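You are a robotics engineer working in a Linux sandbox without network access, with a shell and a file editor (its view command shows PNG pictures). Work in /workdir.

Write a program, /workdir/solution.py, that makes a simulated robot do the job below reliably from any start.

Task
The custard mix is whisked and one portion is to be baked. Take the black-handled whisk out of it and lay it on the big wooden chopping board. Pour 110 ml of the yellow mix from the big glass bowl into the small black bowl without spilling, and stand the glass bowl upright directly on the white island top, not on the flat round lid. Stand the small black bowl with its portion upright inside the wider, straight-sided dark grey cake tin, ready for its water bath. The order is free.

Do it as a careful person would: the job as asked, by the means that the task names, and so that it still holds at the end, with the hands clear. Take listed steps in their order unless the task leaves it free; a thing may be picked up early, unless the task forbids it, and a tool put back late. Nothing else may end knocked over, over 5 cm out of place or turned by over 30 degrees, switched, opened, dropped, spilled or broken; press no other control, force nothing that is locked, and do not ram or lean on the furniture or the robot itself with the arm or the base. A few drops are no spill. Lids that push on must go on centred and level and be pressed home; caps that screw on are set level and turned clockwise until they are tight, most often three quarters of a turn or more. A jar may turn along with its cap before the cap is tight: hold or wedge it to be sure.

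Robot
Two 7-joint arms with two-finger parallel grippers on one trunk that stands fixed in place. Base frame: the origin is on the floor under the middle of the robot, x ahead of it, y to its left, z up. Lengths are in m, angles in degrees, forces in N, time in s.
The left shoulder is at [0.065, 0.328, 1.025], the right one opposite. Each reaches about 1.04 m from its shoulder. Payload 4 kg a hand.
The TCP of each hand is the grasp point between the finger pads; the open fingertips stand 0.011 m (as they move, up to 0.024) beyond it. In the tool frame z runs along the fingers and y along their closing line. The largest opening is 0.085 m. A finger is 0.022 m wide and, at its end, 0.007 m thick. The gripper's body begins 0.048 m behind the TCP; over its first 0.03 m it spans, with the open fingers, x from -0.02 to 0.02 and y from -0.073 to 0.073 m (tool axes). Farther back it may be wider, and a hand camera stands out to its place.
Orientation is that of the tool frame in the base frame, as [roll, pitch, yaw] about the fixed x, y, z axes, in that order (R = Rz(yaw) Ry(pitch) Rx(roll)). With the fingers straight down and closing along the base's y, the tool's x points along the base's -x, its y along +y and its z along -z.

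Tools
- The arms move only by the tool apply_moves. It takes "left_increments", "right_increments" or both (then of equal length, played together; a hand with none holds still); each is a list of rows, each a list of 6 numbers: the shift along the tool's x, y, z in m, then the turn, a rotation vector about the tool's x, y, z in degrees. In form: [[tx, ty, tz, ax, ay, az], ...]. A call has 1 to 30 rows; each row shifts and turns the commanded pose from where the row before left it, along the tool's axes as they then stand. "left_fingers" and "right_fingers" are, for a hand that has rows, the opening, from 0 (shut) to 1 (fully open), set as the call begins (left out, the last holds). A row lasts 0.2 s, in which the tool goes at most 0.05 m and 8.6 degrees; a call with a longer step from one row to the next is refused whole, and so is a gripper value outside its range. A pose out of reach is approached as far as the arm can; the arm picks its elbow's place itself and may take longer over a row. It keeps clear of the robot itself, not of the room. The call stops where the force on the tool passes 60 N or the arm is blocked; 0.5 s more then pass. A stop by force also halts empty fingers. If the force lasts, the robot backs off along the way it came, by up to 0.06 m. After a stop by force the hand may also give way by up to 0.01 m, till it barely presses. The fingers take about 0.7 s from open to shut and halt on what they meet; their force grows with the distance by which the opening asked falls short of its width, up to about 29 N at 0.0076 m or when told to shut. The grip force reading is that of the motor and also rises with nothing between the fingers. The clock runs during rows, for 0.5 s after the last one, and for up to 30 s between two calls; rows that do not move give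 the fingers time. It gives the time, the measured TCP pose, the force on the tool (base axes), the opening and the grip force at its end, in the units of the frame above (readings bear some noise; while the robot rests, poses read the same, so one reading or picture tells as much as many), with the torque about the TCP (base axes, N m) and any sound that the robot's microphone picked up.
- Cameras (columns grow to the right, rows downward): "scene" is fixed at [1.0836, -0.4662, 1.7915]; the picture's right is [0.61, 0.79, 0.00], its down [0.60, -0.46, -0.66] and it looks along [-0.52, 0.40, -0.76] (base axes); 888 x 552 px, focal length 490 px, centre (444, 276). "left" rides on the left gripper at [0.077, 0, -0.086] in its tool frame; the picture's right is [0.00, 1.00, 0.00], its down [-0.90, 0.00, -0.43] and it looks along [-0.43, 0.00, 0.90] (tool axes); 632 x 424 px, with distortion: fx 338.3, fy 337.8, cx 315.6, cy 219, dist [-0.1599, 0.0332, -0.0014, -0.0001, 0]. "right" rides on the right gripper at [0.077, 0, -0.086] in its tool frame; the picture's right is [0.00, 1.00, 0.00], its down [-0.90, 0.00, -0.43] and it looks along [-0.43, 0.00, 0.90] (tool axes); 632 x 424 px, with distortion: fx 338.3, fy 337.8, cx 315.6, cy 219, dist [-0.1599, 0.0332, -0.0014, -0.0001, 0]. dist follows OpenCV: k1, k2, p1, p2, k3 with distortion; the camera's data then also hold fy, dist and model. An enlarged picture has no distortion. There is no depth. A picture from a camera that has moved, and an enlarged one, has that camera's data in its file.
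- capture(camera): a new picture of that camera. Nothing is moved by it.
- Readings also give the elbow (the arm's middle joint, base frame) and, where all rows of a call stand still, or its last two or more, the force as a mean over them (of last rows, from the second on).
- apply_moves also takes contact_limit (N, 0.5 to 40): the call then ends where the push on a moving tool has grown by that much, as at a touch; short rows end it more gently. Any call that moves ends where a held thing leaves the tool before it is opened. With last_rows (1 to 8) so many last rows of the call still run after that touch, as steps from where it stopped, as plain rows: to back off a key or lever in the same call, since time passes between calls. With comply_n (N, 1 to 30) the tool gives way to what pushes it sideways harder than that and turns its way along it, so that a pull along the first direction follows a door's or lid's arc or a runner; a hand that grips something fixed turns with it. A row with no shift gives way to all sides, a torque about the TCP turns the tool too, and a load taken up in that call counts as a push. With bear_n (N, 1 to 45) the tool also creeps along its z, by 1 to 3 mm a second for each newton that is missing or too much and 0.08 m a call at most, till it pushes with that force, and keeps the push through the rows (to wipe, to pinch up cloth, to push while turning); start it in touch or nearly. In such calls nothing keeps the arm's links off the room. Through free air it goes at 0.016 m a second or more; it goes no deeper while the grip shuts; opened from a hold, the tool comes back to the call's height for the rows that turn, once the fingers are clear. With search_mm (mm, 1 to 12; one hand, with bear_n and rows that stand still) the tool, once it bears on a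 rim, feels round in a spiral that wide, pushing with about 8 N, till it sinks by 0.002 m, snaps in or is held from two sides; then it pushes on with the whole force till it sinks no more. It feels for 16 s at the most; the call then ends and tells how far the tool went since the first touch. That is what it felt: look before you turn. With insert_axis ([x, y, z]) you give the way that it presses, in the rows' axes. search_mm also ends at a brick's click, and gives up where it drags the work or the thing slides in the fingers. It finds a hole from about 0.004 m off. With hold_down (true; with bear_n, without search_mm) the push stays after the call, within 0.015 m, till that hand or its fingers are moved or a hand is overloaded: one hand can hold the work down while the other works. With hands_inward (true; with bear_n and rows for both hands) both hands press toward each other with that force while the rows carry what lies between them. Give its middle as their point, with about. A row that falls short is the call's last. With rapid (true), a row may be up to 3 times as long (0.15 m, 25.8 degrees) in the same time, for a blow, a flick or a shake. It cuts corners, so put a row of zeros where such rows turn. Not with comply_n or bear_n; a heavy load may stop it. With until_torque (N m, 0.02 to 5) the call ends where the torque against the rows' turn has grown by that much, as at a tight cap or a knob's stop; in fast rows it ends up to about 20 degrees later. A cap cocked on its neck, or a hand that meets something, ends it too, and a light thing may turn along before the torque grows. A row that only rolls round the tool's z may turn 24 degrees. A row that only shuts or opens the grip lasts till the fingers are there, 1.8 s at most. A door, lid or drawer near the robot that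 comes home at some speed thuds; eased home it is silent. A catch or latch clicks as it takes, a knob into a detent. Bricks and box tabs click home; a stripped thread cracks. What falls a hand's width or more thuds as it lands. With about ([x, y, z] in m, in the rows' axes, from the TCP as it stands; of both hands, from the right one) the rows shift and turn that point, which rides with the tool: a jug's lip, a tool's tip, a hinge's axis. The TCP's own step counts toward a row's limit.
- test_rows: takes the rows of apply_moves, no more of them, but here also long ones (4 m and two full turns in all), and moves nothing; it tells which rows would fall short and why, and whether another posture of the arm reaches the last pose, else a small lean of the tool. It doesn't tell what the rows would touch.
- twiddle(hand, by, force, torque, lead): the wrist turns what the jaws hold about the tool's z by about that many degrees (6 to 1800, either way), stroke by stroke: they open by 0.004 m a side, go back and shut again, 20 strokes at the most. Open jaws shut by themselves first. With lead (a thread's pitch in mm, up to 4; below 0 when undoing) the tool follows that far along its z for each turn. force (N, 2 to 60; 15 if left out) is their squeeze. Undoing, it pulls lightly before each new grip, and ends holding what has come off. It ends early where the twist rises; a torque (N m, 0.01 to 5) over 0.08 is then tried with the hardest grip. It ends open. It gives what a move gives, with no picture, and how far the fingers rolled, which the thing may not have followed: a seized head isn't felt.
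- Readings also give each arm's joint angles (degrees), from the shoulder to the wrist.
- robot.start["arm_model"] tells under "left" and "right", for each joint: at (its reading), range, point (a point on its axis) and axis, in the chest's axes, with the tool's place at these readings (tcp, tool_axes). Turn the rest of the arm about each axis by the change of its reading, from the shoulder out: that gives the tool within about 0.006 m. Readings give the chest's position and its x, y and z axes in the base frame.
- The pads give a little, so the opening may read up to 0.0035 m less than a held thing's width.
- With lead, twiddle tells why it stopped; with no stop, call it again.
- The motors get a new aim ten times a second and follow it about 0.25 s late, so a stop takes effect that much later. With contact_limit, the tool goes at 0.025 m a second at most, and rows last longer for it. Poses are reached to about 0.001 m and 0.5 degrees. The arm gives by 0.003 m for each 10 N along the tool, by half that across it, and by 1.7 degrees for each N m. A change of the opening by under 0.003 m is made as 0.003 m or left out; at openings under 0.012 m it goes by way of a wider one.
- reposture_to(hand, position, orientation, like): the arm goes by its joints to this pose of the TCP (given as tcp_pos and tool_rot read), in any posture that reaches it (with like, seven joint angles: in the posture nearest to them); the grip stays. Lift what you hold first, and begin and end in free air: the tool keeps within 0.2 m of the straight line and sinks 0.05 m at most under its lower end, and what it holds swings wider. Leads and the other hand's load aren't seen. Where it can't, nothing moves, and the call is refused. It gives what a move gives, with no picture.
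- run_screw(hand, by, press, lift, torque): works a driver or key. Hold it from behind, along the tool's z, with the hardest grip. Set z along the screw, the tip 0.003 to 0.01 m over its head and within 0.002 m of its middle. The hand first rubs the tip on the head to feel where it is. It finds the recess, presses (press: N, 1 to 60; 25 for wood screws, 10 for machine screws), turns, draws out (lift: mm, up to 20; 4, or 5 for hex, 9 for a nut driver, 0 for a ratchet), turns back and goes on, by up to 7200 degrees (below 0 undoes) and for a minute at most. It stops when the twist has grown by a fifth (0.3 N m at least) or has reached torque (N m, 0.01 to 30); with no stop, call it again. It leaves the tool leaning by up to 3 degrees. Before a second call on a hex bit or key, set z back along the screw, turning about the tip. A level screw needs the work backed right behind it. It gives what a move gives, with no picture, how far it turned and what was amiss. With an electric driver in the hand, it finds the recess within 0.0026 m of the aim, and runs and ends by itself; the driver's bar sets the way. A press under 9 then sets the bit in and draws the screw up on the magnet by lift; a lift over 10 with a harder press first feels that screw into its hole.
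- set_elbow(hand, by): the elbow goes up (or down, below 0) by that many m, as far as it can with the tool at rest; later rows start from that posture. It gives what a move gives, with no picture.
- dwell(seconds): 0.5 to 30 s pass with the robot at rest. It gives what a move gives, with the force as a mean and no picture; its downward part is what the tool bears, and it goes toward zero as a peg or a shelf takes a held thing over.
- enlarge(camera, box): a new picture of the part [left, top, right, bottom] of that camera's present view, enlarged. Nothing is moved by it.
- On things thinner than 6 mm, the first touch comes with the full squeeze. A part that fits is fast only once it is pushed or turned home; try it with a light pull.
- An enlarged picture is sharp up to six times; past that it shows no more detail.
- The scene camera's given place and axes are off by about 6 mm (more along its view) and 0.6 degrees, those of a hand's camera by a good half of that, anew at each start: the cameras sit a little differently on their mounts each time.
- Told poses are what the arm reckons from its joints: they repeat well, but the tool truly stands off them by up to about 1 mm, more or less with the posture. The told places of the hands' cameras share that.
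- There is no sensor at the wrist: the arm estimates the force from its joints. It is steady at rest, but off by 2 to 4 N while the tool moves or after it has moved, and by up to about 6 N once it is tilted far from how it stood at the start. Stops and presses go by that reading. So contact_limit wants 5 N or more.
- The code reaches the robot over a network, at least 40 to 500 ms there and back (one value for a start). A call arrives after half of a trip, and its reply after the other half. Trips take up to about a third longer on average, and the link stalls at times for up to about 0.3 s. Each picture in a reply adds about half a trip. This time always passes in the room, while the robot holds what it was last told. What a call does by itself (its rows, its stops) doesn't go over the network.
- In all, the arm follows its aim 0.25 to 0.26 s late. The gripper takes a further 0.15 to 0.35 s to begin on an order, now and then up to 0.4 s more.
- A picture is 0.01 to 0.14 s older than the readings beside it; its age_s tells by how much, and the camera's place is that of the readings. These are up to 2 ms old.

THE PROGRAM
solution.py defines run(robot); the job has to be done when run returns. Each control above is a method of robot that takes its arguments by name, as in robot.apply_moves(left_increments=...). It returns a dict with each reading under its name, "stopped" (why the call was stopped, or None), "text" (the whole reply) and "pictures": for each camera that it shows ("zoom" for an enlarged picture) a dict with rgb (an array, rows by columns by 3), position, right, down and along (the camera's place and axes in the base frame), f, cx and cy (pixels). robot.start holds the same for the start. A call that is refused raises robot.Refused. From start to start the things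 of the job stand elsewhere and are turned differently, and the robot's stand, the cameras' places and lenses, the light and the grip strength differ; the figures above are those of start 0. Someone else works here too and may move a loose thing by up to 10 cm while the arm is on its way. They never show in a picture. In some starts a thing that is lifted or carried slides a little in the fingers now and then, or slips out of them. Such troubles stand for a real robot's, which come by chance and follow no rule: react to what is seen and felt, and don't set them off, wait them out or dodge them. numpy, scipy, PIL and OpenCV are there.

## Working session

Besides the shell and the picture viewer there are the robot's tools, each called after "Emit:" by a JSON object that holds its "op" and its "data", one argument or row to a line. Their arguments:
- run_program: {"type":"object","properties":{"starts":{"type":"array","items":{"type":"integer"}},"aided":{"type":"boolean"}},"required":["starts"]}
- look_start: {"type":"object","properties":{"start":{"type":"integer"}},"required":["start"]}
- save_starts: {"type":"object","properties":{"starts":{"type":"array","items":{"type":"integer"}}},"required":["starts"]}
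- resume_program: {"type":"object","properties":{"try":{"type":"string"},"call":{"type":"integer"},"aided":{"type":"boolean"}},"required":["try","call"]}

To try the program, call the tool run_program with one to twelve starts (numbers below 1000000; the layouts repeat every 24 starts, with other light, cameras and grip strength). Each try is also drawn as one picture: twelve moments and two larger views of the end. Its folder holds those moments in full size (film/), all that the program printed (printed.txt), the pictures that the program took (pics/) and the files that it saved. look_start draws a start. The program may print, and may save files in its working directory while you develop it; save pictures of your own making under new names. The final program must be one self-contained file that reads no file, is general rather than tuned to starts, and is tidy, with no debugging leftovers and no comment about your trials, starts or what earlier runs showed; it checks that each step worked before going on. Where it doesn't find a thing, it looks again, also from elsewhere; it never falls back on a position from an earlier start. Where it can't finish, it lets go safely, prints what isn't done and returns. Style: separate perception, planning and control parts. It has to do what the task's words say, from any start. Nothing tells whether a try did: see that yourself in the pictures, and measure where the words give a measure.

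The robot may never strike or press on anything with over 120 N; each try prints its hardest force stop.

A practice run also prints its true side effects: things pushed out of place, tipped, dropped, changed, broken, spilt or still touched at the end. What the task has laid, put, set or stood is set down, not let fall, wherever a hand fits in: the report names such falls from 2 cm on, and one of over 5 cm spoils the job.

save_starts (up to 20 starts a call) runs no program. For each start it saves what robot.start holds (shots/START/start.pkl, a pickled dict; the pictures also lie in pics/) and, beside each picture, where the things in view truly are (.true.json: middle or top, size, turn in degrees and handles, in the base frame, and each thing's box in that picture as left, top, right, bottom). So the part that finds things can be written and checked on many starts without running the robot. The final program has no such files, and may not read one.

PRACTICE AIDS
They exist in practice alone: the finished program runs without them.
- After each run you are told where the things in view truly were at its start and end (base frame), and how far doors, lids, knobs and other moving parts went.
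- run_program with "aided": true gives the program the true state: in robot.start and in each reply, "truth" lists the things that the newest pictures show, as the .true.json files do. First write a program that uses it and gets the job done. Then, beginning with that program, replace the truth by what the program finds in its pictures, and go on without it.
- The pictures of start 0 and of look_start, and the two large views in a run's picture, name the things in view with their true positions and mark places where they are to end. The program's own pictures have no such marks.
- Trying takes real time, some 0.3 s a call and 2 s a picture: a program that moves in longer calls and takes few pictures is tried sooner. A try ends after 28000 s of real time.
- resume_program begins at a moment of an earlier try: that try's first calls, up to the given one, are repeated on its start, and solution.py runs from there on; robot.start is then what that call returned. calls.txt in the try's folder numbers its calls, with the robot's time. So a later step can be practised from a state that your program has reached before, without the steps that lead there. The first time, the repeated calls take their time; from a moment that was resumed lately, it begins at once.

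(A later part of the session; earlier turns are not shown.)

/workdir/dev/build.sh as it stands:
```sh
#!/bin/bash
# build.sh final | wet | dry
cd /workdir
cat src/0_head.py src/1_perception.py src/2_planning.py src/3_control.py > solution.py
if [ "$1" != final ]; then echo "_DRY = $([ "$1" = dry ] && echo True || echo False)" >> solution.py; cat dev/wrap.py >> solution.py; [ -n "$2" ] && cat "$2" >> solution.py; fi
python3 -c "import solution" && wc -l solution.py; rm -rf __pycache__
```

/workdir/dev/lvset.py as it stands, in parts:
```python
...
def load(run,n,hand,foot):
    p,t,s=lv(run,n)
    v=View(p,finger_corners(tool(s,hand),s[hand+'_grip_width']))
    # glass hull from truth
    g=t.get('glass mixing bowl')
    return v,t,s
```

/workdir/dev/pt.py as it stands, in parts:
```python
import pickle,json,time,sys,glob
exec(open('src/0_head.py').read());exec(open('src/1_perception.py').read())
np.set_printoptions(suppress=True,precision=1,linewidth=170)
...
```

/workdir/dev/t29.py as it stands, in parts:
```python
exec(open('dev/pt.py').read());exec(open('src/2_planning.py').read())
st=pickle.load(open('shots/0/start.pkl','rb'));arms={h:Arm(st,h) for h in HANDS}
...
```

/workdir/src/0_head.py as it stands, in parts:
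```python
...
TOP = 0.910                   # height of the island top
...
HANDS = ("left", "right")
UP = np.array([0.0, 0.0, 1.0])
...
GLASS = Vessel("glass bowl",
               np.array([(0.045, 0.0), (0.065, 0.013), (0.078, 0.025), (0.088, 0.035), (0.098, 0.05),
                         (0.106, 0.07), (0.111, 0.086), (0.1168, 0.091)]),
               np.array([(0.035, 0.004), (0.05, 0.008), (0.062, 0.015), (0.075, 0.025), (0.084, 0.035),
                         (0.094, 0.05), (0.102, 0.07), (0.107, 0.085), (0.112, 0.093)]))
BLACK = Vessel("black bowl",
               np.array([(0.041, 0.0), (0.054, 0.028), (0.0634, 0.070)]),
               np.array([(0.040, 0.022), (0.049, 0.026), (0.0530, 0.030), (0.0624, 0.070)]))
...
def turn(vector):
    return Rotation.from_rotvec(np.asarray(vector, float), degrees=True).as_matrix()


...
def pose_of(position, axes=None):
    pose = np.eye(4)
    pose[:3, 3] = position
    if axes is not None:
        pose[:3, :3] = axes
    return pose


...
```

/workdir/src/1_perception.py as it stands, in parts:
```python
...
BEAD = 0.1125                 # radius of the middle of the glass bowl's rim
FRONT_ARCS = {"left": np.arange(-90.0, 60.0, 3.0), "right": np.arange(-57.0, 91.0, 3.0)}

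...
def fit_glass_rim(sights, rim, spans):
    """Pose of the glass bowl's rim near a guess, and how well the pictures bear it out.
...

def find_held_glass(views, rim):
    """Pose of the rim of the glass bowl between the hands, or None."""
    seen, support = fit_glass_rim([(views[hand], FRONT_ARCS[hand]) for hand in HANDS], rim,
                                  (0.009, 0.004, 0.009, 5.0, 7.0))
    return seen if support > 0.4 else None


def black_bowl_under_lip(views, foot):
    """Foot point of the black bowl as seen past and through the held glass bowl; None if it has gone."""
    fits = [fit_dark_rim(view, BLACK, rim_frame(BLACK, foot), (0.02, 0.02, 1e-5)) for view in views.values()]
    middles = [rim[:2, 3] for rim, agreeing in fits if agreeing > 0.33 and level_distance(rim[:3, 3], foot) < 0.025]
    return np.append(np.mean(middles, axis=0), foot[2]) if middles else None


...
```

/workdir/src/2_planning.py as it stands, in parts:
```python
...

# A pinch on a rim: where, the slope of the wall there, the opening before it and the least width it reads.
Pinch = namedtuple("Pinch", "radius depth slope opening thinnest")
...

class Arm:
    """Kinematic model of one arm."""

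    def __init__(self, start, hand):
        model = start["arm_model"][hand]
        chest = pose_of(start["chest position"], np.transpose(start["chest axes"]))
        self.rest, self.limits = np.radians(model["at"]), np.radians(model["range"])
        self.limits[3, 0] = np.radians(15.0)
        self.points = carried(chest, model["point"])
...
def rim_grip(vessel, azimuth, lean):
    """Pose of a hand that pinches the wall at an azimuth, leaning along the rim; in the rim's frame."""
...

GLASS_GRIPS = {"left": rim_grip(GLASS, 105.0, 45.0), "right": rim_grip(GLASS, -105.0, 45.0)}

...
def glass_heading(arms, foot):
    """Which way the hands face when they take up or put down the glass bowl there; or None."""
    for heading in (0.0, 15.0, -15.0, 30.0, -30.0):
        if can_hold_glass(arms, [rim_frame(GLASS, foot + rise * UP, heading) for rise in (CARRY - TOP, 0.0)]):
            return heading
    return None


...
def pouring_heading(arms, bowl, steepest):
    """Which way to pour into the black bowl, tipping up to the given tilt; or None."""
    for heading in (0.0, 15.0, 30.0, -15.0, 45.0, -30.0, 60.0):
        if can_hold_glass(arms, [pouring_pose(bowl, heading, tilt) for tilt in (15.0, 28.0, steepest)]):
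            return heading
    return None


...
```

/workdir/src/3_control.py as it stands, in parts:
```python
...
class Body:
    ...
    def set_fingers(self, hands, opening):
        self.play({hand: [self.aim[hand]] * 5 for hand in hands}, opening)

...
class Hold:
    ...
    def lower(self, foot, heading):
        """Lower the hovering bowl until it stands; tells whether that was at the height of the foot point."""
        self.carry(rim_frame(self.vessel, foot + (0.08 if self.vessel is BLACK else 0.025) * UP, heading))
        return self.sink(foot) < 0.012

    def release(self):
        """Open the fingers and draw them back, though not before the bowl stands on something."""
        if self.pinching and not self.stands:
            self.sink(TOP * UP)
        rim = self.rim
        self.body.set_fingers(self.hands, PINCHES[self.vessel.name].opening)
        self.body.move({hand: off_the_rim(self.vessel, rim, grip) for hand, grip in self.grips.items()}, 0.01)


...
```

View /workdir/dev/m.png

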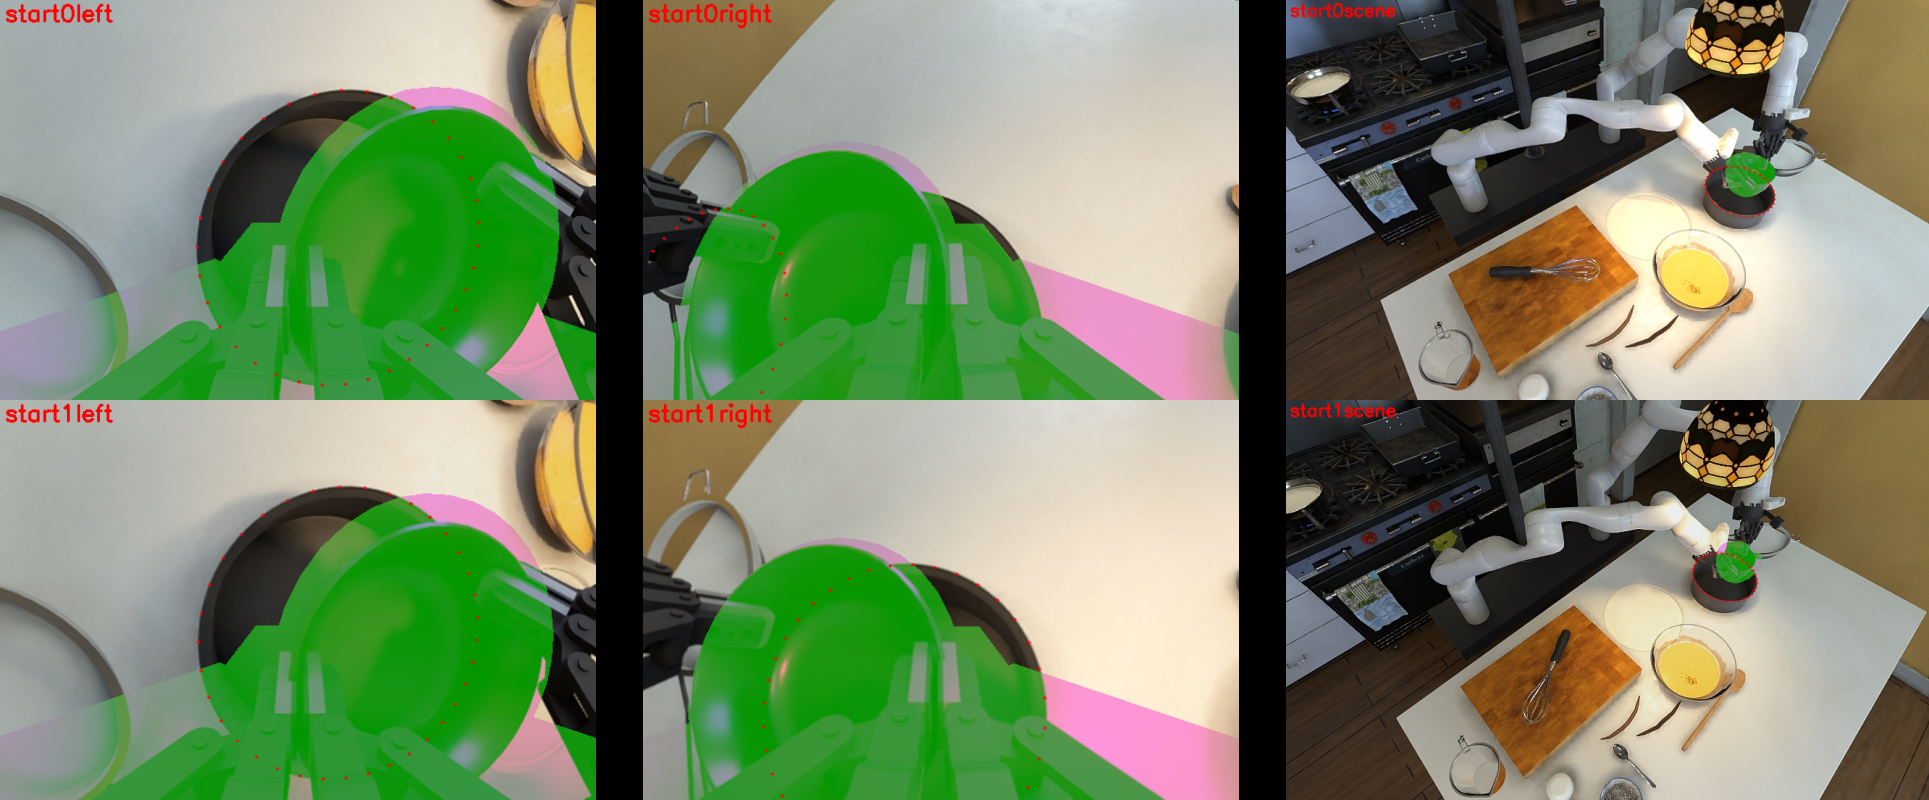

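```bash
cd /workdir; python3 - <<'E'
s=open('src/2_planning.py').read()
old=s[s.index('# A pinch on a rim'):s.index('class Arm')]
s=s.replace(old,'''# A pinch on a rim: where, the slope of the wall there, the openings before and after, and the least width it reads.
Pinch = namedtuple("Pinch", "radius depth slope opening release thinnest")
PINCHES = {GLASS.name: Pinch(0.1066, 0.014, 19.0, 0.45, 0.45, 0.003),
           BLACK.name: Pinch(0.0615, 0.002, 13.0, 0.38, 0.25, 0.0008)}


''')
s=s.replace('GLASS_GRIPS = {"left": rim_grip(GLASS, 105.0, 45.0), "right": rim_grip(GLASS, -105.0, 45.0)}','# The bowl hangs balanced between these two pinches.\nGLASS_GRIPS = {"left": rim_grip(GLASS, 87.0, 45.0), "right": rim_grip(GLASS, -87.0, 45.0)}')
open('src/2_planning.py','w').write(s)
s=open('src/3_control.py').read()
s=s.replace("self.body.set_fingers(self.hands, PINCHES[self.vessel.name].opening)","self.body.set_fingers(self.hands, PINCHES[self.vessel.name].release)")
s=s.replace("(0.08 if self.vessel is BLACK else 0.025)","(0.08 if self.vessel is BLACK else 0.04)")
open('src/3_control.py','w').write(s)
s=open('src/1_perception.py').read()
s=s.replace('FRONT_ARCS = {"left": np.arange(-90.0, 60.0, 3.0), "right": np.arange(-57.0, 91.0, 3.0)}','FRONT_ARCS = {"left": np.arange(-72.0, 55.0, 3.0), "right": np.arange(-54.0, 73.0, 3.0)}')
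a=s.index('def find_held_glass'); b=s.index('def black_bowl_under_lip')
s=s[:a]+'''def find_held_glass(views, rim):
    """Pose of the rim of the glass bowl between the hands, where it may have swung or sunk; or None."""
    sights = [(views[hand], FRONT_ARCS[hand]) for hand in HANDS]
    best = (None, 0.4)
    for roll, pitch, sunk in ((0, 0, 0.0), (0, 11, 0.005), (0, -11, 0.005), (7, 0, 0.012), (-7, 0, 0.012)):
        guess = rim @ pose_of(-sunk * UP, turn([roll, pitch, 0.0]))
        best = max(best, fit_glass_rim(sights, guess, (0.009, 0.004, 0.009, 5.0, 7.0)), key=lambda fit: fit[1])
        if best[1] > 0.6:
            break
    return best[0]


'''+s[b:]
open('src/1_perception.py','w').write(s)
E
cat > dev/t35.py <<'E'
exec(open('dev/pt.py').read());exec(open('src/2_planning.py').read())
st=pickle.load(open('shots/0/start.pkl','rb'));arms={h:Arm(st,h) for h in HANDS}
for az in (105.,87.):
    GLASS_GRIPS = {"left": rim_grip(GLASS, az, 45.0), "right": rim_grip(GLASS, -az, 45.0)}
    print('az',az,'pour headings; x across .30...')
    for y in np.arange(.44,.09,-.04):
        print('%.2f'%y,' '.join('%4s'%(lambda h:'.' if h is None else int(h))(pouring_heading(arms,np.array([x,y,TOP]),42.)) for x in np.arange(.30,.65,.04)))
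    print('glass headings; x across .45...')
    for y in np.arange(.2,-.21,-.1):
        print('%.2f'%y,' '.join('%4s'%(lambda h:'.' if h is None else int(h))(glass_heading(arms,np.array([x,y,TOP]))) for x in np.arange(.45,.96,.05)))
E
python3 dev/t35.py; for k in 010_start0 010_start2 010_start5 013_start3 013_start7; do grep "fit_glass_rim" runs/$k/log.txt | awk '{print $(NF-1)}' | tr '\n' ' '; echo; done
```

```text
az 105.0 pour headings; x across .30...
0.44    .    .    .    .    .    .    .    .    .
0.40    .   60   45   30    .    .    .    .    .
0.36    .   60   45    0   15   15    .    .    .
0.32    .   60   30    0    0    0   15    .    .
0.28    .   45   30    0    0    0    0    0    .
0.24    .   30   15    0    0    0    0    0    0
0.20   30   15    0    0    0    0    0    0    0
0.16   15    0    0    0    0    0    0    0    0
0.12   60    0    0    0    0    0    0    0    0
glass headings; x across .45...
0.20  -30  -15    0    0    0    0    0    0   15    .    .
0.10   15    0    0    0    0    0    0    0    0    0    .
0.00    0    0    0    0    0    0    0    0    0    0    0
-0.10  -15    0    0    0    0    0    0    0    0    0    .
-0.20   30   15    0    0    0    0    0    0  -15    .    .
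az 87.0 pour headings; x across .30...
0.44    .    .    0    0    .    .    .    .    .
0.40    .    .  -15    0    0    0    .    .    .
0.36    .   60   45    0    0    0    0    0    .
0.32    .   60   30    0    0    0    0    0    0
0.28   60   45   30    0    0    0    0    0    0
0.24   45   30   15    0    0    0    0    0    0
0.20   30   15    0    0    0    0    0    0    0
0.16   15    0    0    0    0    0    0    0    0
0.12    .    0    0    0    0    0    0    0    0
glass headings; x across .45...
0.20  -15    0    0    0    0    0    0    0    .    .    .
0.10  -15    0    0    0    0    0    0    0    0    .    .
0.00    0    0    0    0    0    0    0    0    0    0    .
-0.10   15    0    0    0    0    0    0    0    0    .    .
-0.20   15    0    0    0    0    0    0    0    .    .    .
0.771) 0.541) 0.969) 1.244) 0.614) 0.722) 0.764) 0.695) 0.776) 1.029) 
0.568) 0.630) 0.950) 1.295) 0.610) 0.777) 0.731) 0.679) 0.462) 1.008) 
0.631) 0.640) 0.987) 1.198) 0.609) 0.757) 0.747) 0.621) 0.560) 0.978) 
0.549) 0.425) 0.976) 1.319) 0.613) 0.833) 0.705) 0.575) 0.309) 0.881) 
0.502) 0.572) 0.994) 1.214) 0.649) 0.833) 0.721) 0.612) 0.553) 1.201) 
```

```bash
cd /workdir; dev/build.sh wet
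```

```text
1671 solution.py
```

Emit:
{"op": "run_program", "data": {
  "starts": [0,1,2,3,4,5,6,7,8,9,10,11],
  "aided": true
}}

```text
start 0: the program ran to its end; ended at 362 s after 215 calls; force stops 0; side effects: none; picture: runs/015_start0/film.png
truly, at the start (base frame, m): whisk middle [0.572, 0.028, 0.999], turned 11.0 degrees; big chopping board top [0.612, -0.322, 0.959], turned 90.0 degrees; glass mixing bowl middle [0.647, 0.038, 0.96], turned 90.0 degrees; black bowl middle [0.466, 0.264, 0.945], turned -165.0 degrees; island top [0.83, 0.02, 0.91], turned 90.0 degrees; cake tin top [0.74, 0.31, 0.914], turned 90.0 degrees; bowl lid middle [0.632, 0.036, 0.915], turned 90.0 degrees; chopping board middle [0.612, -0.322, 0.935], turned 89.0 degrees
truly, at the end (base frame, m): whisk middle [0.612, -0.322, 0.983], turned -55.0 degrees; big chopping board top [0.612, -0.322, 0.959], turned 90.0 degrees; glass mixing bowl middle [0.869, -0.013, 0.957], turned 91.0 degrees; black bowl middle [0.758, 0.318, 0.949], turned -153.0 degrees; island top [0.83, 0.02, 0.91], turned 90.0 degrees; cake tin top [0.74, 0.31, 0.914], turned 90.0 degrees; chopping board middle [0.612, -0.322, 0.935], turned 89.0 degrees; sieve middle [0.675, 0.531, 0.932], turned -153.0 degrees; cake tin middle [0.74, 0.31, 0.947], turned 90.0 degrees
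truly, parts that move: kitchen timer dial turns from 0 (shut) to 355 (open) degrees: 0 at the start, 0 to 0 on the way, 0 at the end
RESULT trouble at call 70 the pour was broken off
RESULT poured 58.0 fill 471.7821335249521 heading 0.0 tilt 28.6 trip 0.26 looks 12
RESULT poured 112.3 fill 419.9838088485219 heading 0.0 tilt 29.7 trip 0.25 looks 20

start 1: the program ran to its end; ended at 246 s after 119 calls; force stops 0; side effects: none; picture: runs/015_start1/film.png
truly, at the start (base frame, m): whisk middle [0.522, 0.028, 0.999], turned 11.0 degrees; big chopping board top [0.562, -0.322, 0.959], turned 90.0 degrees; glass mixing bowl middle [0.597, 0.038, 0.96], turned 90.0 degrees; black bowl middle [0.409, 0.253, 0.945], turned 170.0 degrees; island top [0.78, 0.02, 0.91], turned 90.0 degrees; cake tin top [0.69, 0.31, 0.914], turned 90.0 degrees; bowl lid middle [0.582, 0.036, 0.915], turned 90.0 degrees; chopping board middle [0.562, -0.322, 0.935], turned 89.0 degrees; cake tin middle [0.69, 0.31, 0.947], turned 90.0 degrees; sieve middle [0.625, 0.531, 0.932], turned -153.0 degrees
truly, at the end (base frame, m): whisk middle [0.552, -0.319, 0.983], turned -59.0 degrees; big chopping board top [0.562, -0.322, 0.959], turned 90.0 degrees; glass mixing bowl middle [0.815, -0.019, 0.957], turned 91.0 degrees; black bowl middle [0.693, 0.313, 0.949], turned 172.0 degrees; island top [0.78, 0.02, 0.91], turned 90.0 degrees; cake tin top [0.69, 0.309, 0.914], turned 90.0 degrees; chopping board middle [0.562, -0.322, 0.935], turned 89.0 degrees; sieve middle [0.625, 0.531, 0.932], turned -153.0 degrees; cake tin middle [0.69, 0.309, 0.947], turned 90.0 degrees
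truly, parts that move: kitchen timer dial turns from 0 (shut) to 355 (open) degrees: 0 at the start, 0 to 0 on the way, 0 at the end
RESULT poured 109.4 fill 439.64861585494333 heading 0.0 tilt 31.6 trip 0.39 looks 16

start 2: the program ran to its end; ended at 227 s after 122 calls; force stops 0; side effects: none; picture: runs/015_start2/film.png
truly, at the start (base frame, m): whisk middle [0.522, 0.078, 0.999], turned 11.0 degrees; big chopping board top [0.562, -0.272, 0.959], turned 90.0 degrees; glass mixing bowl middle [0.597, 0.088, 0.96], turned 90.0 degrees; black bowl middle [0.445, 0.319, 0.945], turned -98.0 degrees; island top [0.78, 0.07, 0.91], turned 90.0 degrees; cake tin top [0.69, 0.36, 0.914], turned 90.0 degrees; bowl lid middle [0.582, 0.086, 0.915], turned 90.0 degrees; chopping board middle [0.562, -0.272, 0.935], turned 89.0 degrees
truly, at the end (base frame, m): whisk middle [0.552, -0.266, 0.983], turned -58.0 degrees; big chopping board top [0.562, -0.272, 0.959], turned 90.0 degrees; glass mixing bowl middle [0.816, 0.029, 0.957], turned 90.0 degrees; black bowl middle [0.71, 0.36, 0.949], turned -126.0 degrees; island top [0.78, 0.07, 0.91], turned 90.0 degrees; cake tin top [0.691, 0.357, 0.914], turned 90.0 degrees; chopping board middle [0.562, -0.272, 0.935], turned 89.0 degrees; sieve middle [0.625, 0.581, 0.932], turned -153.0 degrees; cake tin middle [0.691, 0.357, 0.947], turned 90.0 degrees; measuring jug middle [0.617, -0.538, 0.969], turned -5.0 degrees
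truly, parts that move: kitchen timer dial turns from 0 (shut) to 355 (open) degrees: 0 at the start, 0 to 0 on the way, 0 at the end
RESULT poured 116.1 fill 421.087349547001 heading 0.0 tilt 31.3 trip 0.25 looks 19

start 3: the program ran to its end; ended at 219 s after 140 calls; force stops 0; side effects: none; picture: runs/015_start3/film.png
truly, at the start (base frame, m): whisk middle [0.472, -0.022, 0.999], turned 11.0 degrees; big chopping board top [0.512, -0.372, 0.959], turned 90.0 degrees; glass mixing bowl middle [0.547, -0.012, 0.96], turned 90.0 degrees; black bowl middle [0.372, 0.205, 0.945], turned -174.0 degrees; island top [0.73, -0.03, 0.91], turned 90.0 degrees; cake tin top [0.64, 0.26, 0.914], turned 90.0 degrees; bowl lid middle [0.532, -0.014, 0.915], turned 90.0 degrees; chopping board middle [0.512, -0.372, 0.935], turned 89.0 degrees; cake tin middle [0.64, 0.26, 0.947], turned 90.0 degrees; sieve middle [0.575, 0.481, 0.932], turned -153.0 degrees
truly, at the end (base frame, m): whisk middle [0.516, -0.369, 0.983], turned -56.0 degrees; big chopping board top [0.512, -0.372, 0.959], turned 90.0 degrees; glass mixing bowl middle [0.764, -0.066, 0.957], turned 90.0 degrees; black bowl middle [0.654, 0.263, 0.949], turned -162.0 degrees; island top [0.73, -0.03, 0.91], turned 90.0 degrees; cake tin top [0.64, 0.259, 0.914], turned 90.0 degrees; chopping board middle [0.512, -0.372, 0.935], turned 89.0 degrees; sieve middle [0.575, 0.481, 0.932], turned -153.0 degrees; cake tin middle [0.64, 0.259, 0.947], turned 90.0 degrees; bowl lid middle [0.532, -0.014, 0.915], turned 90.0 degrees; spent vanilla pod middle [0.724, -0.301, 0.912], turned 94.0 degrees
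truly, parts that move: kitchen timer dial turns from 0 (shut) to 355 (open) degrees: 0 at the start, 0 to 0 on the way, 0 at the end
RESULT poured 121.7 fill 536.2972676114846 heading 0.0 tilt 28.5 trip 0.16 looks 36

start 4: the program ran to its end; ended at 255 s after 154 calls; force stops 0; side effects: none; picture: runs/015_start4/film.png
truly, at the start (base frame, m): whisk middle [0.572, 0.028, 0.999], turned 11.0 degrees; big chopping board top [0.612, -0.322, 0.959], turned 90.0 degrees; glass mixing bowl middle [0.647, 0.038, 0.96], turned 90.0 degrees; black bowl middle [0.469, 0.247, 0.945], turned -176.0 degrees; island top [0.83, 0.02, 0.91], turned 90.0 degrees; cake tin top [0.74, 0.31, 0.914], turned 90.0 degrees; bowl lid middle [0.632, 0.036, 0.915], turned 90.0 degrees; chopping board middle [0.612, -0.322, 0.935], turned 89.0 degrees; cake tin middle [0.74, 0.31, 0.947], turned 90.0 degrees; sieve middle [0.675, 0.531, 0.932], turned -153.0 degrees
truly, at the end (base frame, m): whisk middle [0.6, -0.313, 0.983], turned -56.0 degrees; big chopping board top [0.612, -0.322, 0.959], turned 90.0 degrees; glass mixing bowl middle [0.864, -0.015, 0.957], turned 90.0 degrees; black bowl middle [0.749, 0.317, 0.949], turned -166.0 degrees; island top [0.83, 0.02, 0.91], turned 90.0 degrees; cake tin top [0.74, 0.31, 0.914], turned 90.0 degrees; chopping board middle [0.612, -0.322, 0.935], turned 89.0 degrees; sieve middle [0.675, 0.531, 0.932], turned -153.0 degrees; cake tin middle [0.74, 0.31, 0.947], turned 90.0 degrees
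truly, parts that move: kitchen timer dial turns from 0 (shut) to 355 (open) degrees: 0 at the start, 0 to 0 on the way, 0 at the end
RESULT poured 112.3 fill 596.1375152494803 heading 0.0 tilt 25.9 trip 0.19 looks 23

start 5: the program ran to its end; ended at 264 s after 144 calls; force stops 0; side effects: none; picture: runs/015_start5/film.png
truly, at the start (base frame, m): whisk middle [0.522, -0.022, 0.999], turned 11.0 degrees; big chopping board top [0.562, -0.372, 0.959], turned 90.0 degrees; glass mixing bowl middle [0.597, -0.012, 0.96], turned 90.0 degrees; black bowl middle [0.399, 0.203, 0.945], turned 91.0 degrees; island top [0.78, -0.03, 0.91], turned 90.0 degrees; cake tin top [0.69, 0.26, 0.914], turned 90.0 degrees; bowl lid middle [0.582, -0.014, 0.915], turned 90.0 degrees; chopping board middle [0.562, -0.372, 0.935], turned 89.0 degrees
truly, at the end (base frame, m): whisk middle [0.549, -0.383, 0.983], turned -59.0 degrees; big chopping board top [0.562, -0.372, 0.959], turned 90.0 degrees; glass mixing bowl middle [0.815, -0.065, 0.957], turned 89.0 degrees; black bowl middle [0.701, 0.259, 0.949], turned 87.0 degrees; island top [0.78, -0.03, 0.91], turned 90.0 degrees; cake tin top [0.69, 0.26, 0.914], turned 90.0 degrees; chopping board middle [0.562, -0.372, 0.935], turned 89.0 degrees; sieve middle [0.625, 0.481, 0.932], turned -153.0 degrees; cake tin middle [0.69, 0.26, 0.947], turned 90.0 degrees; bowl lid middle [0.582, -0.014, 0.915], turned 90.0 degrees
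truly, parts that move: kitchen timer dial turns from 0 (shut) to 355 (open) degrees: 0 at the start, 0 to 0 on the way, 0 at the end
RESULT poured 114.2 fill 590.9745523227353 heading 0.0 tilt 26.0 trip 0.28 looks 21

start 6: the program ran to its end; ended at 238 s after 118 calls; force stops 0; side effects: none; picture: runs/015_start6/film.png
truly, at the start (base frame, m): whisk middle [0.472, 0.028, 0.999], turned 11.0 degrees; big chopping board top [0.512, -0.322, 0.959], turned 90.0 degrees; glass mixing bowl middle [0.547, 0.038, 0.96], turned 90.0 degrees; black bowl middle [0.348, 0.252, 0.945], turned 93.0 degrees; island top [0.73, 0.02, 0.91], turned 90.0 degrees; cake tin top [0.64, 0.31, 0.914], turned 90.0 degrees; bowl lid middle [0.532, 0.036, 0.915], turned 90.0 degrees; chopping board middle [0.512, -0.322, 0.935], turned 89.0 degrees; cake tin middle [0.64, 0.31, 0.947], turned 90.0 degrees
truly, at the end (base frame, m): whisk middle [0.518, -0.313, 0.983], turned -55.0 degrees; big chopping board top [0.512, -0.322, 0.959], turned 90.0 degrees; glass mixing bowl middle [0.769, -0.013, 0.957], turned 92.0 degrees; black bowl middle [0.651, 0.314, 0.949], turned 89.0 degrees; island top [0.73, 0.02, 0.91], turned 90.0 degrees; cake tin top [0.64, 0.31, 0.914], turned 90.0 degrees; chopping board middle [0.512, -0.322, 0.935], turned 89.0 degrees; sieve middle [0.575, 0.532, 0.932], turned -153.0 degrees; cake tin middle [0.64, 0.31, 0.947], turned 90.0 degrees; bowl lid middle [0.532, 0.036, 0.915], turned 90.0 degrees; measuring jug middle [0.567, -0.588, 0.969], turned -5.0 degrees; spent vanilla pod middle [0.724, -0.251, 0.912], turned 94.0 degrees
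truly, parts that move: kitchen timer dial turns from 0 (shut) to 355 (open) degrees: 0 at the start, 0 to 0 on the way, 0 at the end
RESULT poured 116.1 fill 448.5010626992049 heading 30.0 tilt 30.8 trip 0.34 looks 14

start 7: the program ran to its end; ended at 237 s after 130 calls; force stops 0; side effects: none; picture: runs/015_start7/film.png
truly, at the start (base frame, m): whisk middle [0.522, 0.078, 0.999], turned 11.0 degrees; big chopping board top [0.562, -0.272, 0.959], turned 90.0 degrees; glass mixing bowl middle [0.597, 0.088, 0.96], turned 90.0 degrees; black bowl middle [0.417, 0.322, 0.945], turned 102.0 degrees; island top [0.78, 0.07, 0.91], turned 90.0 degrees; cake tin top [0.69, 0.36, 0.914], turned 90.0 degrees; bowl lid middle [0.582, 0.086, 0.915], turned 90.0 degrees; chopping board middle [0.562, -0.272, 0.935], turned 89.0 degrees
truly, at the end (base frame, m): whisk middle [0.558, -0.272, 0.983], turned -55.0 degrees; big chopping board top [0.562, -0.272, 0.959], turned 90.0 degrees; glass mixing bowl middle [0.816, 0.037, 0.957], turned 90.0 degrees; black bowl middle [0.705, 0.36, 0.949], turned 100.0 degrees; island top [0.78, 0.07, 0.91], turned 90.0 degrees; cake tin top [0.691, 0.359, 0.914], turned 90.0 degrees; chopping board middle [0.562, -0.272, 0.935], turned 89.0 degrees; sieve middle [0.625, 0.581, 0.932], turned -153.0 degrees; cake tin middle [0.691, 0.359, 0.947], turned 90.0 degrees; measuring jug middle [0.617, -0.538, 0.969], turned -5.0 degrees
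truly, parts that move: kitchen timer dial turns from 0 (shut) to 355 (open) degrees: 0 at the start, 0 to 0 on the way, 0 at the end
RESULT poured 114.2 fill 588.4598936626252 heading 0.0 tilt 27.0 trip 0.23 looks 24

start 8: the program ran to its end; ended at 207 s after 153 calls; force stops 0; side effects: none; picture: runs/015_start8/film.png
truly, at the start (base frame, m): whisk middle [0.472, 0.028, 0.999], turned 11.0 degrees; big chopping board top [0.512, -0.322, 0.959], turned 90.0 degrees; glass mixing bowl middle [0.547, 0.038, 0.96], turned 90.0 degrees; black bowl middle [0.417, 0.262, 0.945], turned 167.0 degrees; island top [0.73, 0.02, 0.91], turned 90.0 degrees; cake tin top [0.64, 0.31, 0.914], turned 90.0 degrees; bowl lid middle [0.532, 0.036, 0.915], turned 90.0 degrees; chopping board middle [0.512, -0.322, 0.935], turned 89.0 degrees; cake tin middle [0.64, 0.31, 0.947], turned 90.0 degrees
truly, at the end (base frame, m): whisk middle [0.511, -0.324, 0.983], turned -59.0 degrees; big chopping board top [0.512, -0.322, 0.959], turned 90.0 degrees; glass mixing bowl middle [0.768, -0.013, 0.957], turned 91.0 degrees; black bowl middle [0.657, 0.316, 0.949], turned 163.0 degrees; cake tin top [0.64, 0.309, 0.914], turned 90.0 degrees; chopping board middle [0.512, -0.322, 0.935], turned 89.0 degrees; sieve middle [0.575, 0.531, 0.932], turned -153.0 degrees; cake tin middle [0.64, 0.309, 0.947], turned 90.0 degrees; bowl lid middle [0.531, 0.035, 0.915], turned 90.0 degrees; measuring jug middle [0.567, -0.588, 0.969], turned -5.0 degrees; spent vanilla pod middle [0.724, -0.251, 0.912], turned 94.0 degrees
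truly, parts that move: kitchen timer dial turns from 0 (shut) to 355 (open) degrees: 0 at the start, 0 to 0 on the way, 0 at the end
RESULT poured 116.1 fill 600.4049685021205 heading 0.0 tilt 26.0 trip 0.07 looks 45

start 9: the program ran to its end; ended at 267 s after 154 calls; force stops 0; side effects: none; picture: runs/015_start9/film.png
truly, at the start (base frame, m): whisk middle [0.572, 0.028, 0.999], turned 11.0 degrees; big chopping board top [0.612, -0.322, 0.959], turned 90.0 degrees; glass mixing bowl middle [0.647, 0.038, 0.96], turned 90.0 degrees; black bowl middle [0.486, 0.27, 0.945], turned 90.0 degrees; island top [0.83, 0.02, 0.91], turned 90.0 degrees; cake tin top [0.74, 0.31, 0.914], turned 90.0 degrees; bowl lid middle [0.632, 0.036, 0.915], turned 90.0 degrees; chopping board middle [0.612, -0.322, 0.935], turned 89.0 degrees
truly, at the end (base frame, m): whisk middle [0.608, -0.318, 0.983], turned -58.0 degrees; big chopping board top [0.612, -0.322, 0.959], turned 90.0 degrees; glass mixing bowl middle [0.867, -0.018, 0.957], turned 94.0 degrees; black bowl middle [0.761, 0.314, 0.949], turned 104.0 degrees; island top [0.83, 0.02, 0.91], turned 90.0 degrees; cake tin top [0.74, 0.31, 0.914], turned 90.0 degrees; chopping board middle [0.612, -0.322, 0.935], turned 89.0 degrees; sieve middle [0.675, 0.531, 0.932], turned -153.0 degrees; cake tin middle [0.74, 0.31, 0.947], turned 90.0 degrees
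truly, parts that move: kitchen timer dial turns from 0 (shut) to 355 (open) degrees: 0 at the start, 0 to 0 on the way, 0 at the end
RESULT poured 119.8 fill 470.4100533468603 heading 0.0 tilt 30.6 trip 0.24 looks 23

start 10: the program ran to its end; ended at 249 s after 161 calls; force stops 0; side effects: none; picture: runs/015_start10/film.png
truly, at the start (base frame, m): whisk middle [0.572, 0.028, 0.999], turned 11.0 degrees; big chopping board top [0.612, -0.322, 0.959], turned 90.0 degrees; glass mixing bowl middle [0.647, 0.038, 0.96], turned 90.0 degrees; black bowl middle [0.527, 0.268, 0.945], turned 168.0 degrees; island top [0.83, 0.02, 0.91], turned 90.0 degrees; cake tin top [0.74, 0.31, 0.914], turned 90.0 degrees; bowl lid middle [0.632, 0.036, 0.915], turned 90.0 degrees
truly, at the end (base frame, m): whisk middle [0.599, -0.323, 0.983], turned -58.0 degrees; big chopping board top [0.612, -0.322, 0.959], turned 90.0 degrees; glass mixing bowl middle [0.867, -0.014, 0.957], turned 91.0 degrees; black bowl middle [0.755, 0.32, 0.949], turned 179.0 degrees; island top [0.83, 0.02, 0.91], turned 90.0 degrees; cake tin top [0.74, 0.31, 0.914], turned 90.0 degrees; chopping board middle [0.612, -0.322, 0.935], turned 89.0 degrees; sieve middle [0.675, 0.532, 0.932], turned -153.0 degrees; cake tin middle [0.74, 0.31, 0.947], turned 90.0 degrees
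truly, parts that move: kitchen timer dial turns from 0 (shut) to 355 (open) degrees: 0 at the start, 0 to 0 on the way, 0 at the end
RESULT poured 112.3 fill 570.0690405397304 heading 0.0 tilt 27.4 trip 0.12 looks 27

start 11: the program ran to its end; ended at 213 s after 130 calls; force stops 0; side effects: none; picture: runs/015_start11/film.png
truly, at the start (base frame, m): whisk middle [0.522, 0.028, 0.999], turned 11.0 degrees; big chopping board top [0.562, -0.322, 0.959], turned 90.0 degrees; glass mixing bowl middle [0.597, 0.038, 0.96], turned 90.0 degrees; black bowl middle [0.407, 0.255, 0.945], turned 173.0 degrees; island top [0.78, 0.02, 0.91], turned 90.0 degrees; cake tin top [0.69, 0.31, 0.914], turned 90.0 degrees; bowl lid middle [0.582, 0.036, 0.915], turned 90.0 degrees; cake tin middle [0.69, 0.31, 0.947], turned 90.0 degrees; sieve middle [0.625, 0.532, 0.932], turned -153.0 degrees
truly, at the end (base frame, m): whisk middle [0.55, -0.323, 0.983], turned -59.0 degrees; big chopping board top [0.562, -0.322, 0.959], turned 90.0 degrees; glass mixing bowl middle [0.815, -0.016, 0.957], turned 90.0 degrees; black bowl middle [0.702, 0.309, 0.949], turned 166.0 degrees; island top [0.78, 0.02, 0.91], turned 90.0 degrees; cake tin top [0.691, 0.306, 0.914], turned 90.0 degrees; chopping board middle [0.562, -0.322, 0.935], turned 89.0 degrees; sieve middle [0.625, 0.532, 0.932], turned -153.0 degrees; cake tin middle [0.691, 0.306, 0.947], turned 90.0 degrees
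truly, parts that move: kitchen timer dial turns from 0 (shut) to 355 (open) degrees: 0 at the start, 0 to 0 on the way, 0 at the end
RESULT poured 114.2 fill 527.1547848264529 heading 0.0 tilt 28.0 trip 0.14 looks 27
```

```bash
cd /workdir; cat dev/pourlog.sh; awk '/custard_in_glass/{f=1} f{print} /RESULT poured/{exit}' runs/015_start0/log.txt | grep -v "TRUTH" | cut -c1-150 | head -130
```

```text
#!/bin/bash
awk '/pouring_heading/{n=NR} {a[NR]=$0} /RESULT poured/{for(i=n-3;i<=NR;i++) print a[i]}' runs/$1/log.txt | grep -v "fit_dark_rim\|capture\|enlarge" | sed 's/J\[[^]]*\]//g; s/custard_in_black_bowl/LEVEL/; s/mixing bowl//' | cut -c1-150
      custard_in_glass -> 402.398 [0.02s]
      pouring_heading -> 0.000 [0.01s]
 43   99.4 apply_ l n30 [0.3309, 0.3717, 1.0835] F[-1, -1, -8] w0.0077 J[-20, -16, 18, 121, -28, 67, 40] r n30 [0.332, 0.1631, 1.0868] F[0, 3, -8] w0.
 44        capture left  
 45        capture right  
      fit_glass_rim -> (P[0.336 0.264 1.1  ] r[-2.  20.6  0.4], 0.927) [0.36s]
      custard_in_glass -> 437.834 [0.02s]
      fit_dark_rim black bowl -> (P[0.477 0.265 0.98 ] r[0. 0. 0.], 0.548) [0.04s]
      fit_dark_rim black bowl -> (P[0.472 0.256 0.98 ] r[0. 0. 0.], 0.581) [0.03s]
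      black_bowl_under_lip -> [0.474 0.261 0.91 ] [0.07s]
 46  102.4 apply_ l n5 [0.3455, 0.3686, 1.0745] F[-2, -2, -9] w0.0077 J[-19, -12, 13, 117, -24, 68, 33] r n5 [0.3434, 0.1603, 1.0709] F[0, 3, -8] w0.0
 47        capture left  
 48        capture right  
      fit_glass_rim -> (P[0.349 0.26  1.089] r[-0.2 25.8  0. ], 1.056) [0.33s]
      custard_in_glass -> 471.782 [0.02s]
      fit_dark_rim black bowl -> (P[0.476 0.263 0.98 ] r[0. 0. 0.], 0.395) [0.03s]
      fit_dark_rim black bowl -> (P[0.471 0.256 0.98 ] r[0. 0. 0.], 0.424) [0.03s]
      black_bowl_under_lip -> [0.474 0.259 0.91 ] [0.07s]
 49  104.9 apply_ l n3 [0.3467, 0.3682, 1.074] F[-2, -3, -8] w0.0077 J[-19, -11, 12, 116, -23, 69, 31] r n3 [0.3444, 0.1598, 1.0698] F[0, 3, -8] w0.00
 50        enlarge right [116, 0, 326, 187] 
      fit_dark_rim black bowl -> (P[0.472 0.257 0.979] r[0. 0. 0.], 0.318) [0.04s]
      custard_in_black_bowl -> ([0.472 0.257 0.91 ], None) [0.08s]
      poured -> 0.056 [0.00s]
      wanted_tilt -> 30.704 [0.00s]
 51  106.9 apply_ l n4 [0.3484, 0.3686, 1.0744] F[-1, -3, -8] w0.0077 J[-19, -9, 11, 114, -22, 70, 29] r n4 [0.3456, 0.16, 1.0698] F[0, 5, -8] w0.0091
 52        enlarge left [316, 0, 525, 183] 
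      fit_dark_rim black bowl -> (P[0.47  0.273 0.992] r[0. 0. 0.], 0.314) [0.04s]
      custard_in_black_bowl -> ([0.47  0.273 0.91 ], None) [0.08s]
      poured -> 2.797 [0.00s]
      wanted_tilt -> 30.824 [0.00s]
 53  108.8 apply_ l n2 [0.3489, 0.3686, 1.0736] F[0, -3, -8] w0.0077 J[-19, -9, 11, 114, -22, 71, 29] r n2 [0.3466, 0.1598, 1.0697] F[-1, 5, -8] w0.00
 54        enlarge right [109, 0, 322, 184] 
      fit_dark_rim black bowl -> (P[0.472 0.257 0.979] r[0. 0. 0.], 0.302) [0.03s]
      custard_in_black_bowl -> ([0.472 0.257 0.91 ], None) [0.07s]
      poured -> 5.266 [0.00s]
      wanted_tilt -> 31.426 [0.00s]
 55  110.4 apply_ l n2 [0.3492, 0.3685, 1.0737] F[0, -3, -8] w0.0077 J[-19, -8, 10, 113, -21, 72, 28] r n2 [0.3467, 0.1596, 1.0693] F[0, 4, -7] w0.009
 56        enlarge left [318, 0, 529, 182] 
      fit_dark_rim black bowl -> (P[0.47  0.273 0.991] r[0. 0. 0.], 0.291) [0.05s]
      custard_in_black_bowl -> ([0.47  0.273 0.91 ], None) [0.08s]
      poured -> 8.020 [0.00s]
      wanted_tilt -> 32.014 [0.00s]
 57  112.0 apply_ l n2 [0.35, 0.3679, 1.0741] F[1, -3, -7] w0.0077 J[-19, -8, 10, 113, -21, 72, 27] r n2 [0.3471, 0.1593, 1.0696] F[0, 5, -7] w0.0091 
 58        enlarge right [105, 0, 320, 182] 
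      fit_dark_rim black bowl -> (P[0.472 0.257 0.979] r[0. 0. 0.], 0.291) [0.04s]
      custard_in_black_bowl -> ([0.472 0.257 0.91 ], None) [0.07s]
      poured -> 12.085 [0.00s]
      wanted_tilt -> 32.635 [0.00s]
 59  113.6 apply_ l n2 [0.35, 0.3686, 1.0739] F[0, -3, -6] w0.0077 J[-19, -7, 10, 112, -21, 72, 27] r n2 [0.3474, 0.1602, 1.0694] F[0, 4, -7] w0.0091 
 60        enlarge left [320, 0, 533, 180] 
      fit_dark_rim black bowl -> (P[0.47  0.273 0.992] r[0. 0. 0.], 0.279) [0.04s]
      custard_in_black_bowl -> ([0.47  0.273 0.91 ], None) [0.07s]
      poured -> 17.074 [0.00s]
      wanted_tilt -> 33.060 [0.00s]
 61  115.2 apply_ l n2 [0.35, 0.3683, 1.0737] F[-1, -3, -6] w0.0077 J[-19, -7, 10, 112, -21, 72, 26] r n2 [0.3478, 0.1599, 1.0692] F[0, 5, -7] w0.0091
 62        enlarge right [103, 0, 320, 182] 
      fit_dark_rim black bowl -> (P[0.484 0.282 0.956] r[0. 0. 0.], 0.282) [0.04s]
      custard_in_black_bowl -> ([0.484 0.282 0.91 ], None) [0.08s]
 63        enlarge left [320, 0, 533, 180] 
      fit_dark_rim black bowl -> (P[0.47  0.273 0.992] r[0. 0. 0.], 0.279) [0.04s]
      custard_in_black_bowl -> ([0.47  0.273 0.91 ], 14.066) [0.08s]
      poured -> 36.939 [0.00s]
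      wanted_tilt -> 33.642 [0.00s]
 64  117.3 apply_ l n2 [0.3513, 0.3686, 1.0732] F[-1, -2, -6] w0.0077 J[-19, -7, 10, 111, -20, 73, 26] r n2 [0.3482, 0.1598, 1.0696] F[0, 5, -8] w0.00
 65        enlarge right [101, 0, 319, 181] 
      fit_dark_rim black bowl -> (P[0.472 0.258 0.978] r[0. 0. 0.], 0.244) [0.04s]
      custard_in_black_bowl -> None [0.04s]
 66        enlarge left [320, 0, 535, 180] 
      fit_dark_rim black bowl -> (P[0.484 0.239 0.96 ] r[0. 0. 0.], 0.287) [0.05s]
      custard_in_black_bowl -> ([0.484 0.239 0.91 ], 15.367) [0.09s]
 67  119.5 apply_ l n3 [0.3468, 0.3691, 1.0743] F[-2, -2, -8] w0.0077 J[-19, -10, 12, 115, -23, 70, 31] r n3 [0.3443, 0.1603, 1.0703] F[1, 5, -7] w0.0
 68  122.8 dwell  
 69        enlarge right [116, 0, 326, 185] 
      fit_dark_rim black bowl -> (P[0.472 0.256 0.979] r[0. 0. 0.], 0.318) [0.04s]
      custard_in_black_bowl -> ([0.472 0.256 0.91 ], 57.972) [0.07s]
 70        enlarge left [315, 0, 521, 184] 
      fit_dark_rim black bowl -> (P[0.469 0.273 0.992] r[0. 0. 0.], 0.360) [0.03s]
      custard_in_black_bowl -> ([0.469 0.273 0.91 ], 57.972) [0.07s]
      poured -> 58.558 [0.00s]
RESULT trouble at call 70 the pour was broken off
RESULT poured 58.0 fill 471.7821335249521 heading 0.0 tilt 28.6 trip 0.26 looks 12
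```

```bash
cd /workdir; ls; ls src dev runs 2>/dev/null | head -120; wc -l src/*
```

```text
dev
pics
runs
shots
solution.py
src
start0
dev:
build.sh
e1.py
e2.py
e3.py
e4.py
e5.py
e6.py
flows.pkl
keys.py
kin.py
lamp.py
levels.pkl
lib0.py
lvset.py
m.png
m0.png
m1.png
m2.png
mk_keys.py
mont.py
newlevel.py
pm.py
pourlog.sh
psim.py
pt.py
resume.py
sh.py
sh2.py
slides.py
src_009
summ.py
t1.py
t10.py
t11.py
t12.py
t13.py
t14.py
t15.py
t16.py
t17.py
t18.py
t19.py
t2.py
t20.py
t21.py
t22.py
t23.py
t24.py
t25.py
t26.py
t27.py
t28.py
t29.py
t3.py
t30.py
t31.py
t32.py
t33.py
t34.py
t35.py
t4.py
t5.py
t6.py
t7.py
t8.py
t9.py
vis.py
walls.pkl
wrap.py
x1.py
x2.py
x3.py
x4.py

runs:
002_start0
003_start0
004_start0
005_start0
006_start0
007_start0
008_start0
008_start2
008_start6
009_start0
009_start6
010_start0
010_start1
010_start2
010_start3
010_start4
010_start5
010_start6
010_start7
011_start6
012_start2
013_start0
013_start1
013_start10
013_start11
013_start2
013_start3
013_start4
013_start5
013_start6
013_start7
013_start8
013_start9
014_start0
014_start1
014_start10
014_start11
014_start2
014_start3
014_start4
014_start5
014_start6
014_start7
014_start8
  140 src/0_head.py
  495 src/1_perception.py
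  349 src/2_planning.py
  619 src/3_control.py
 1603 total
```

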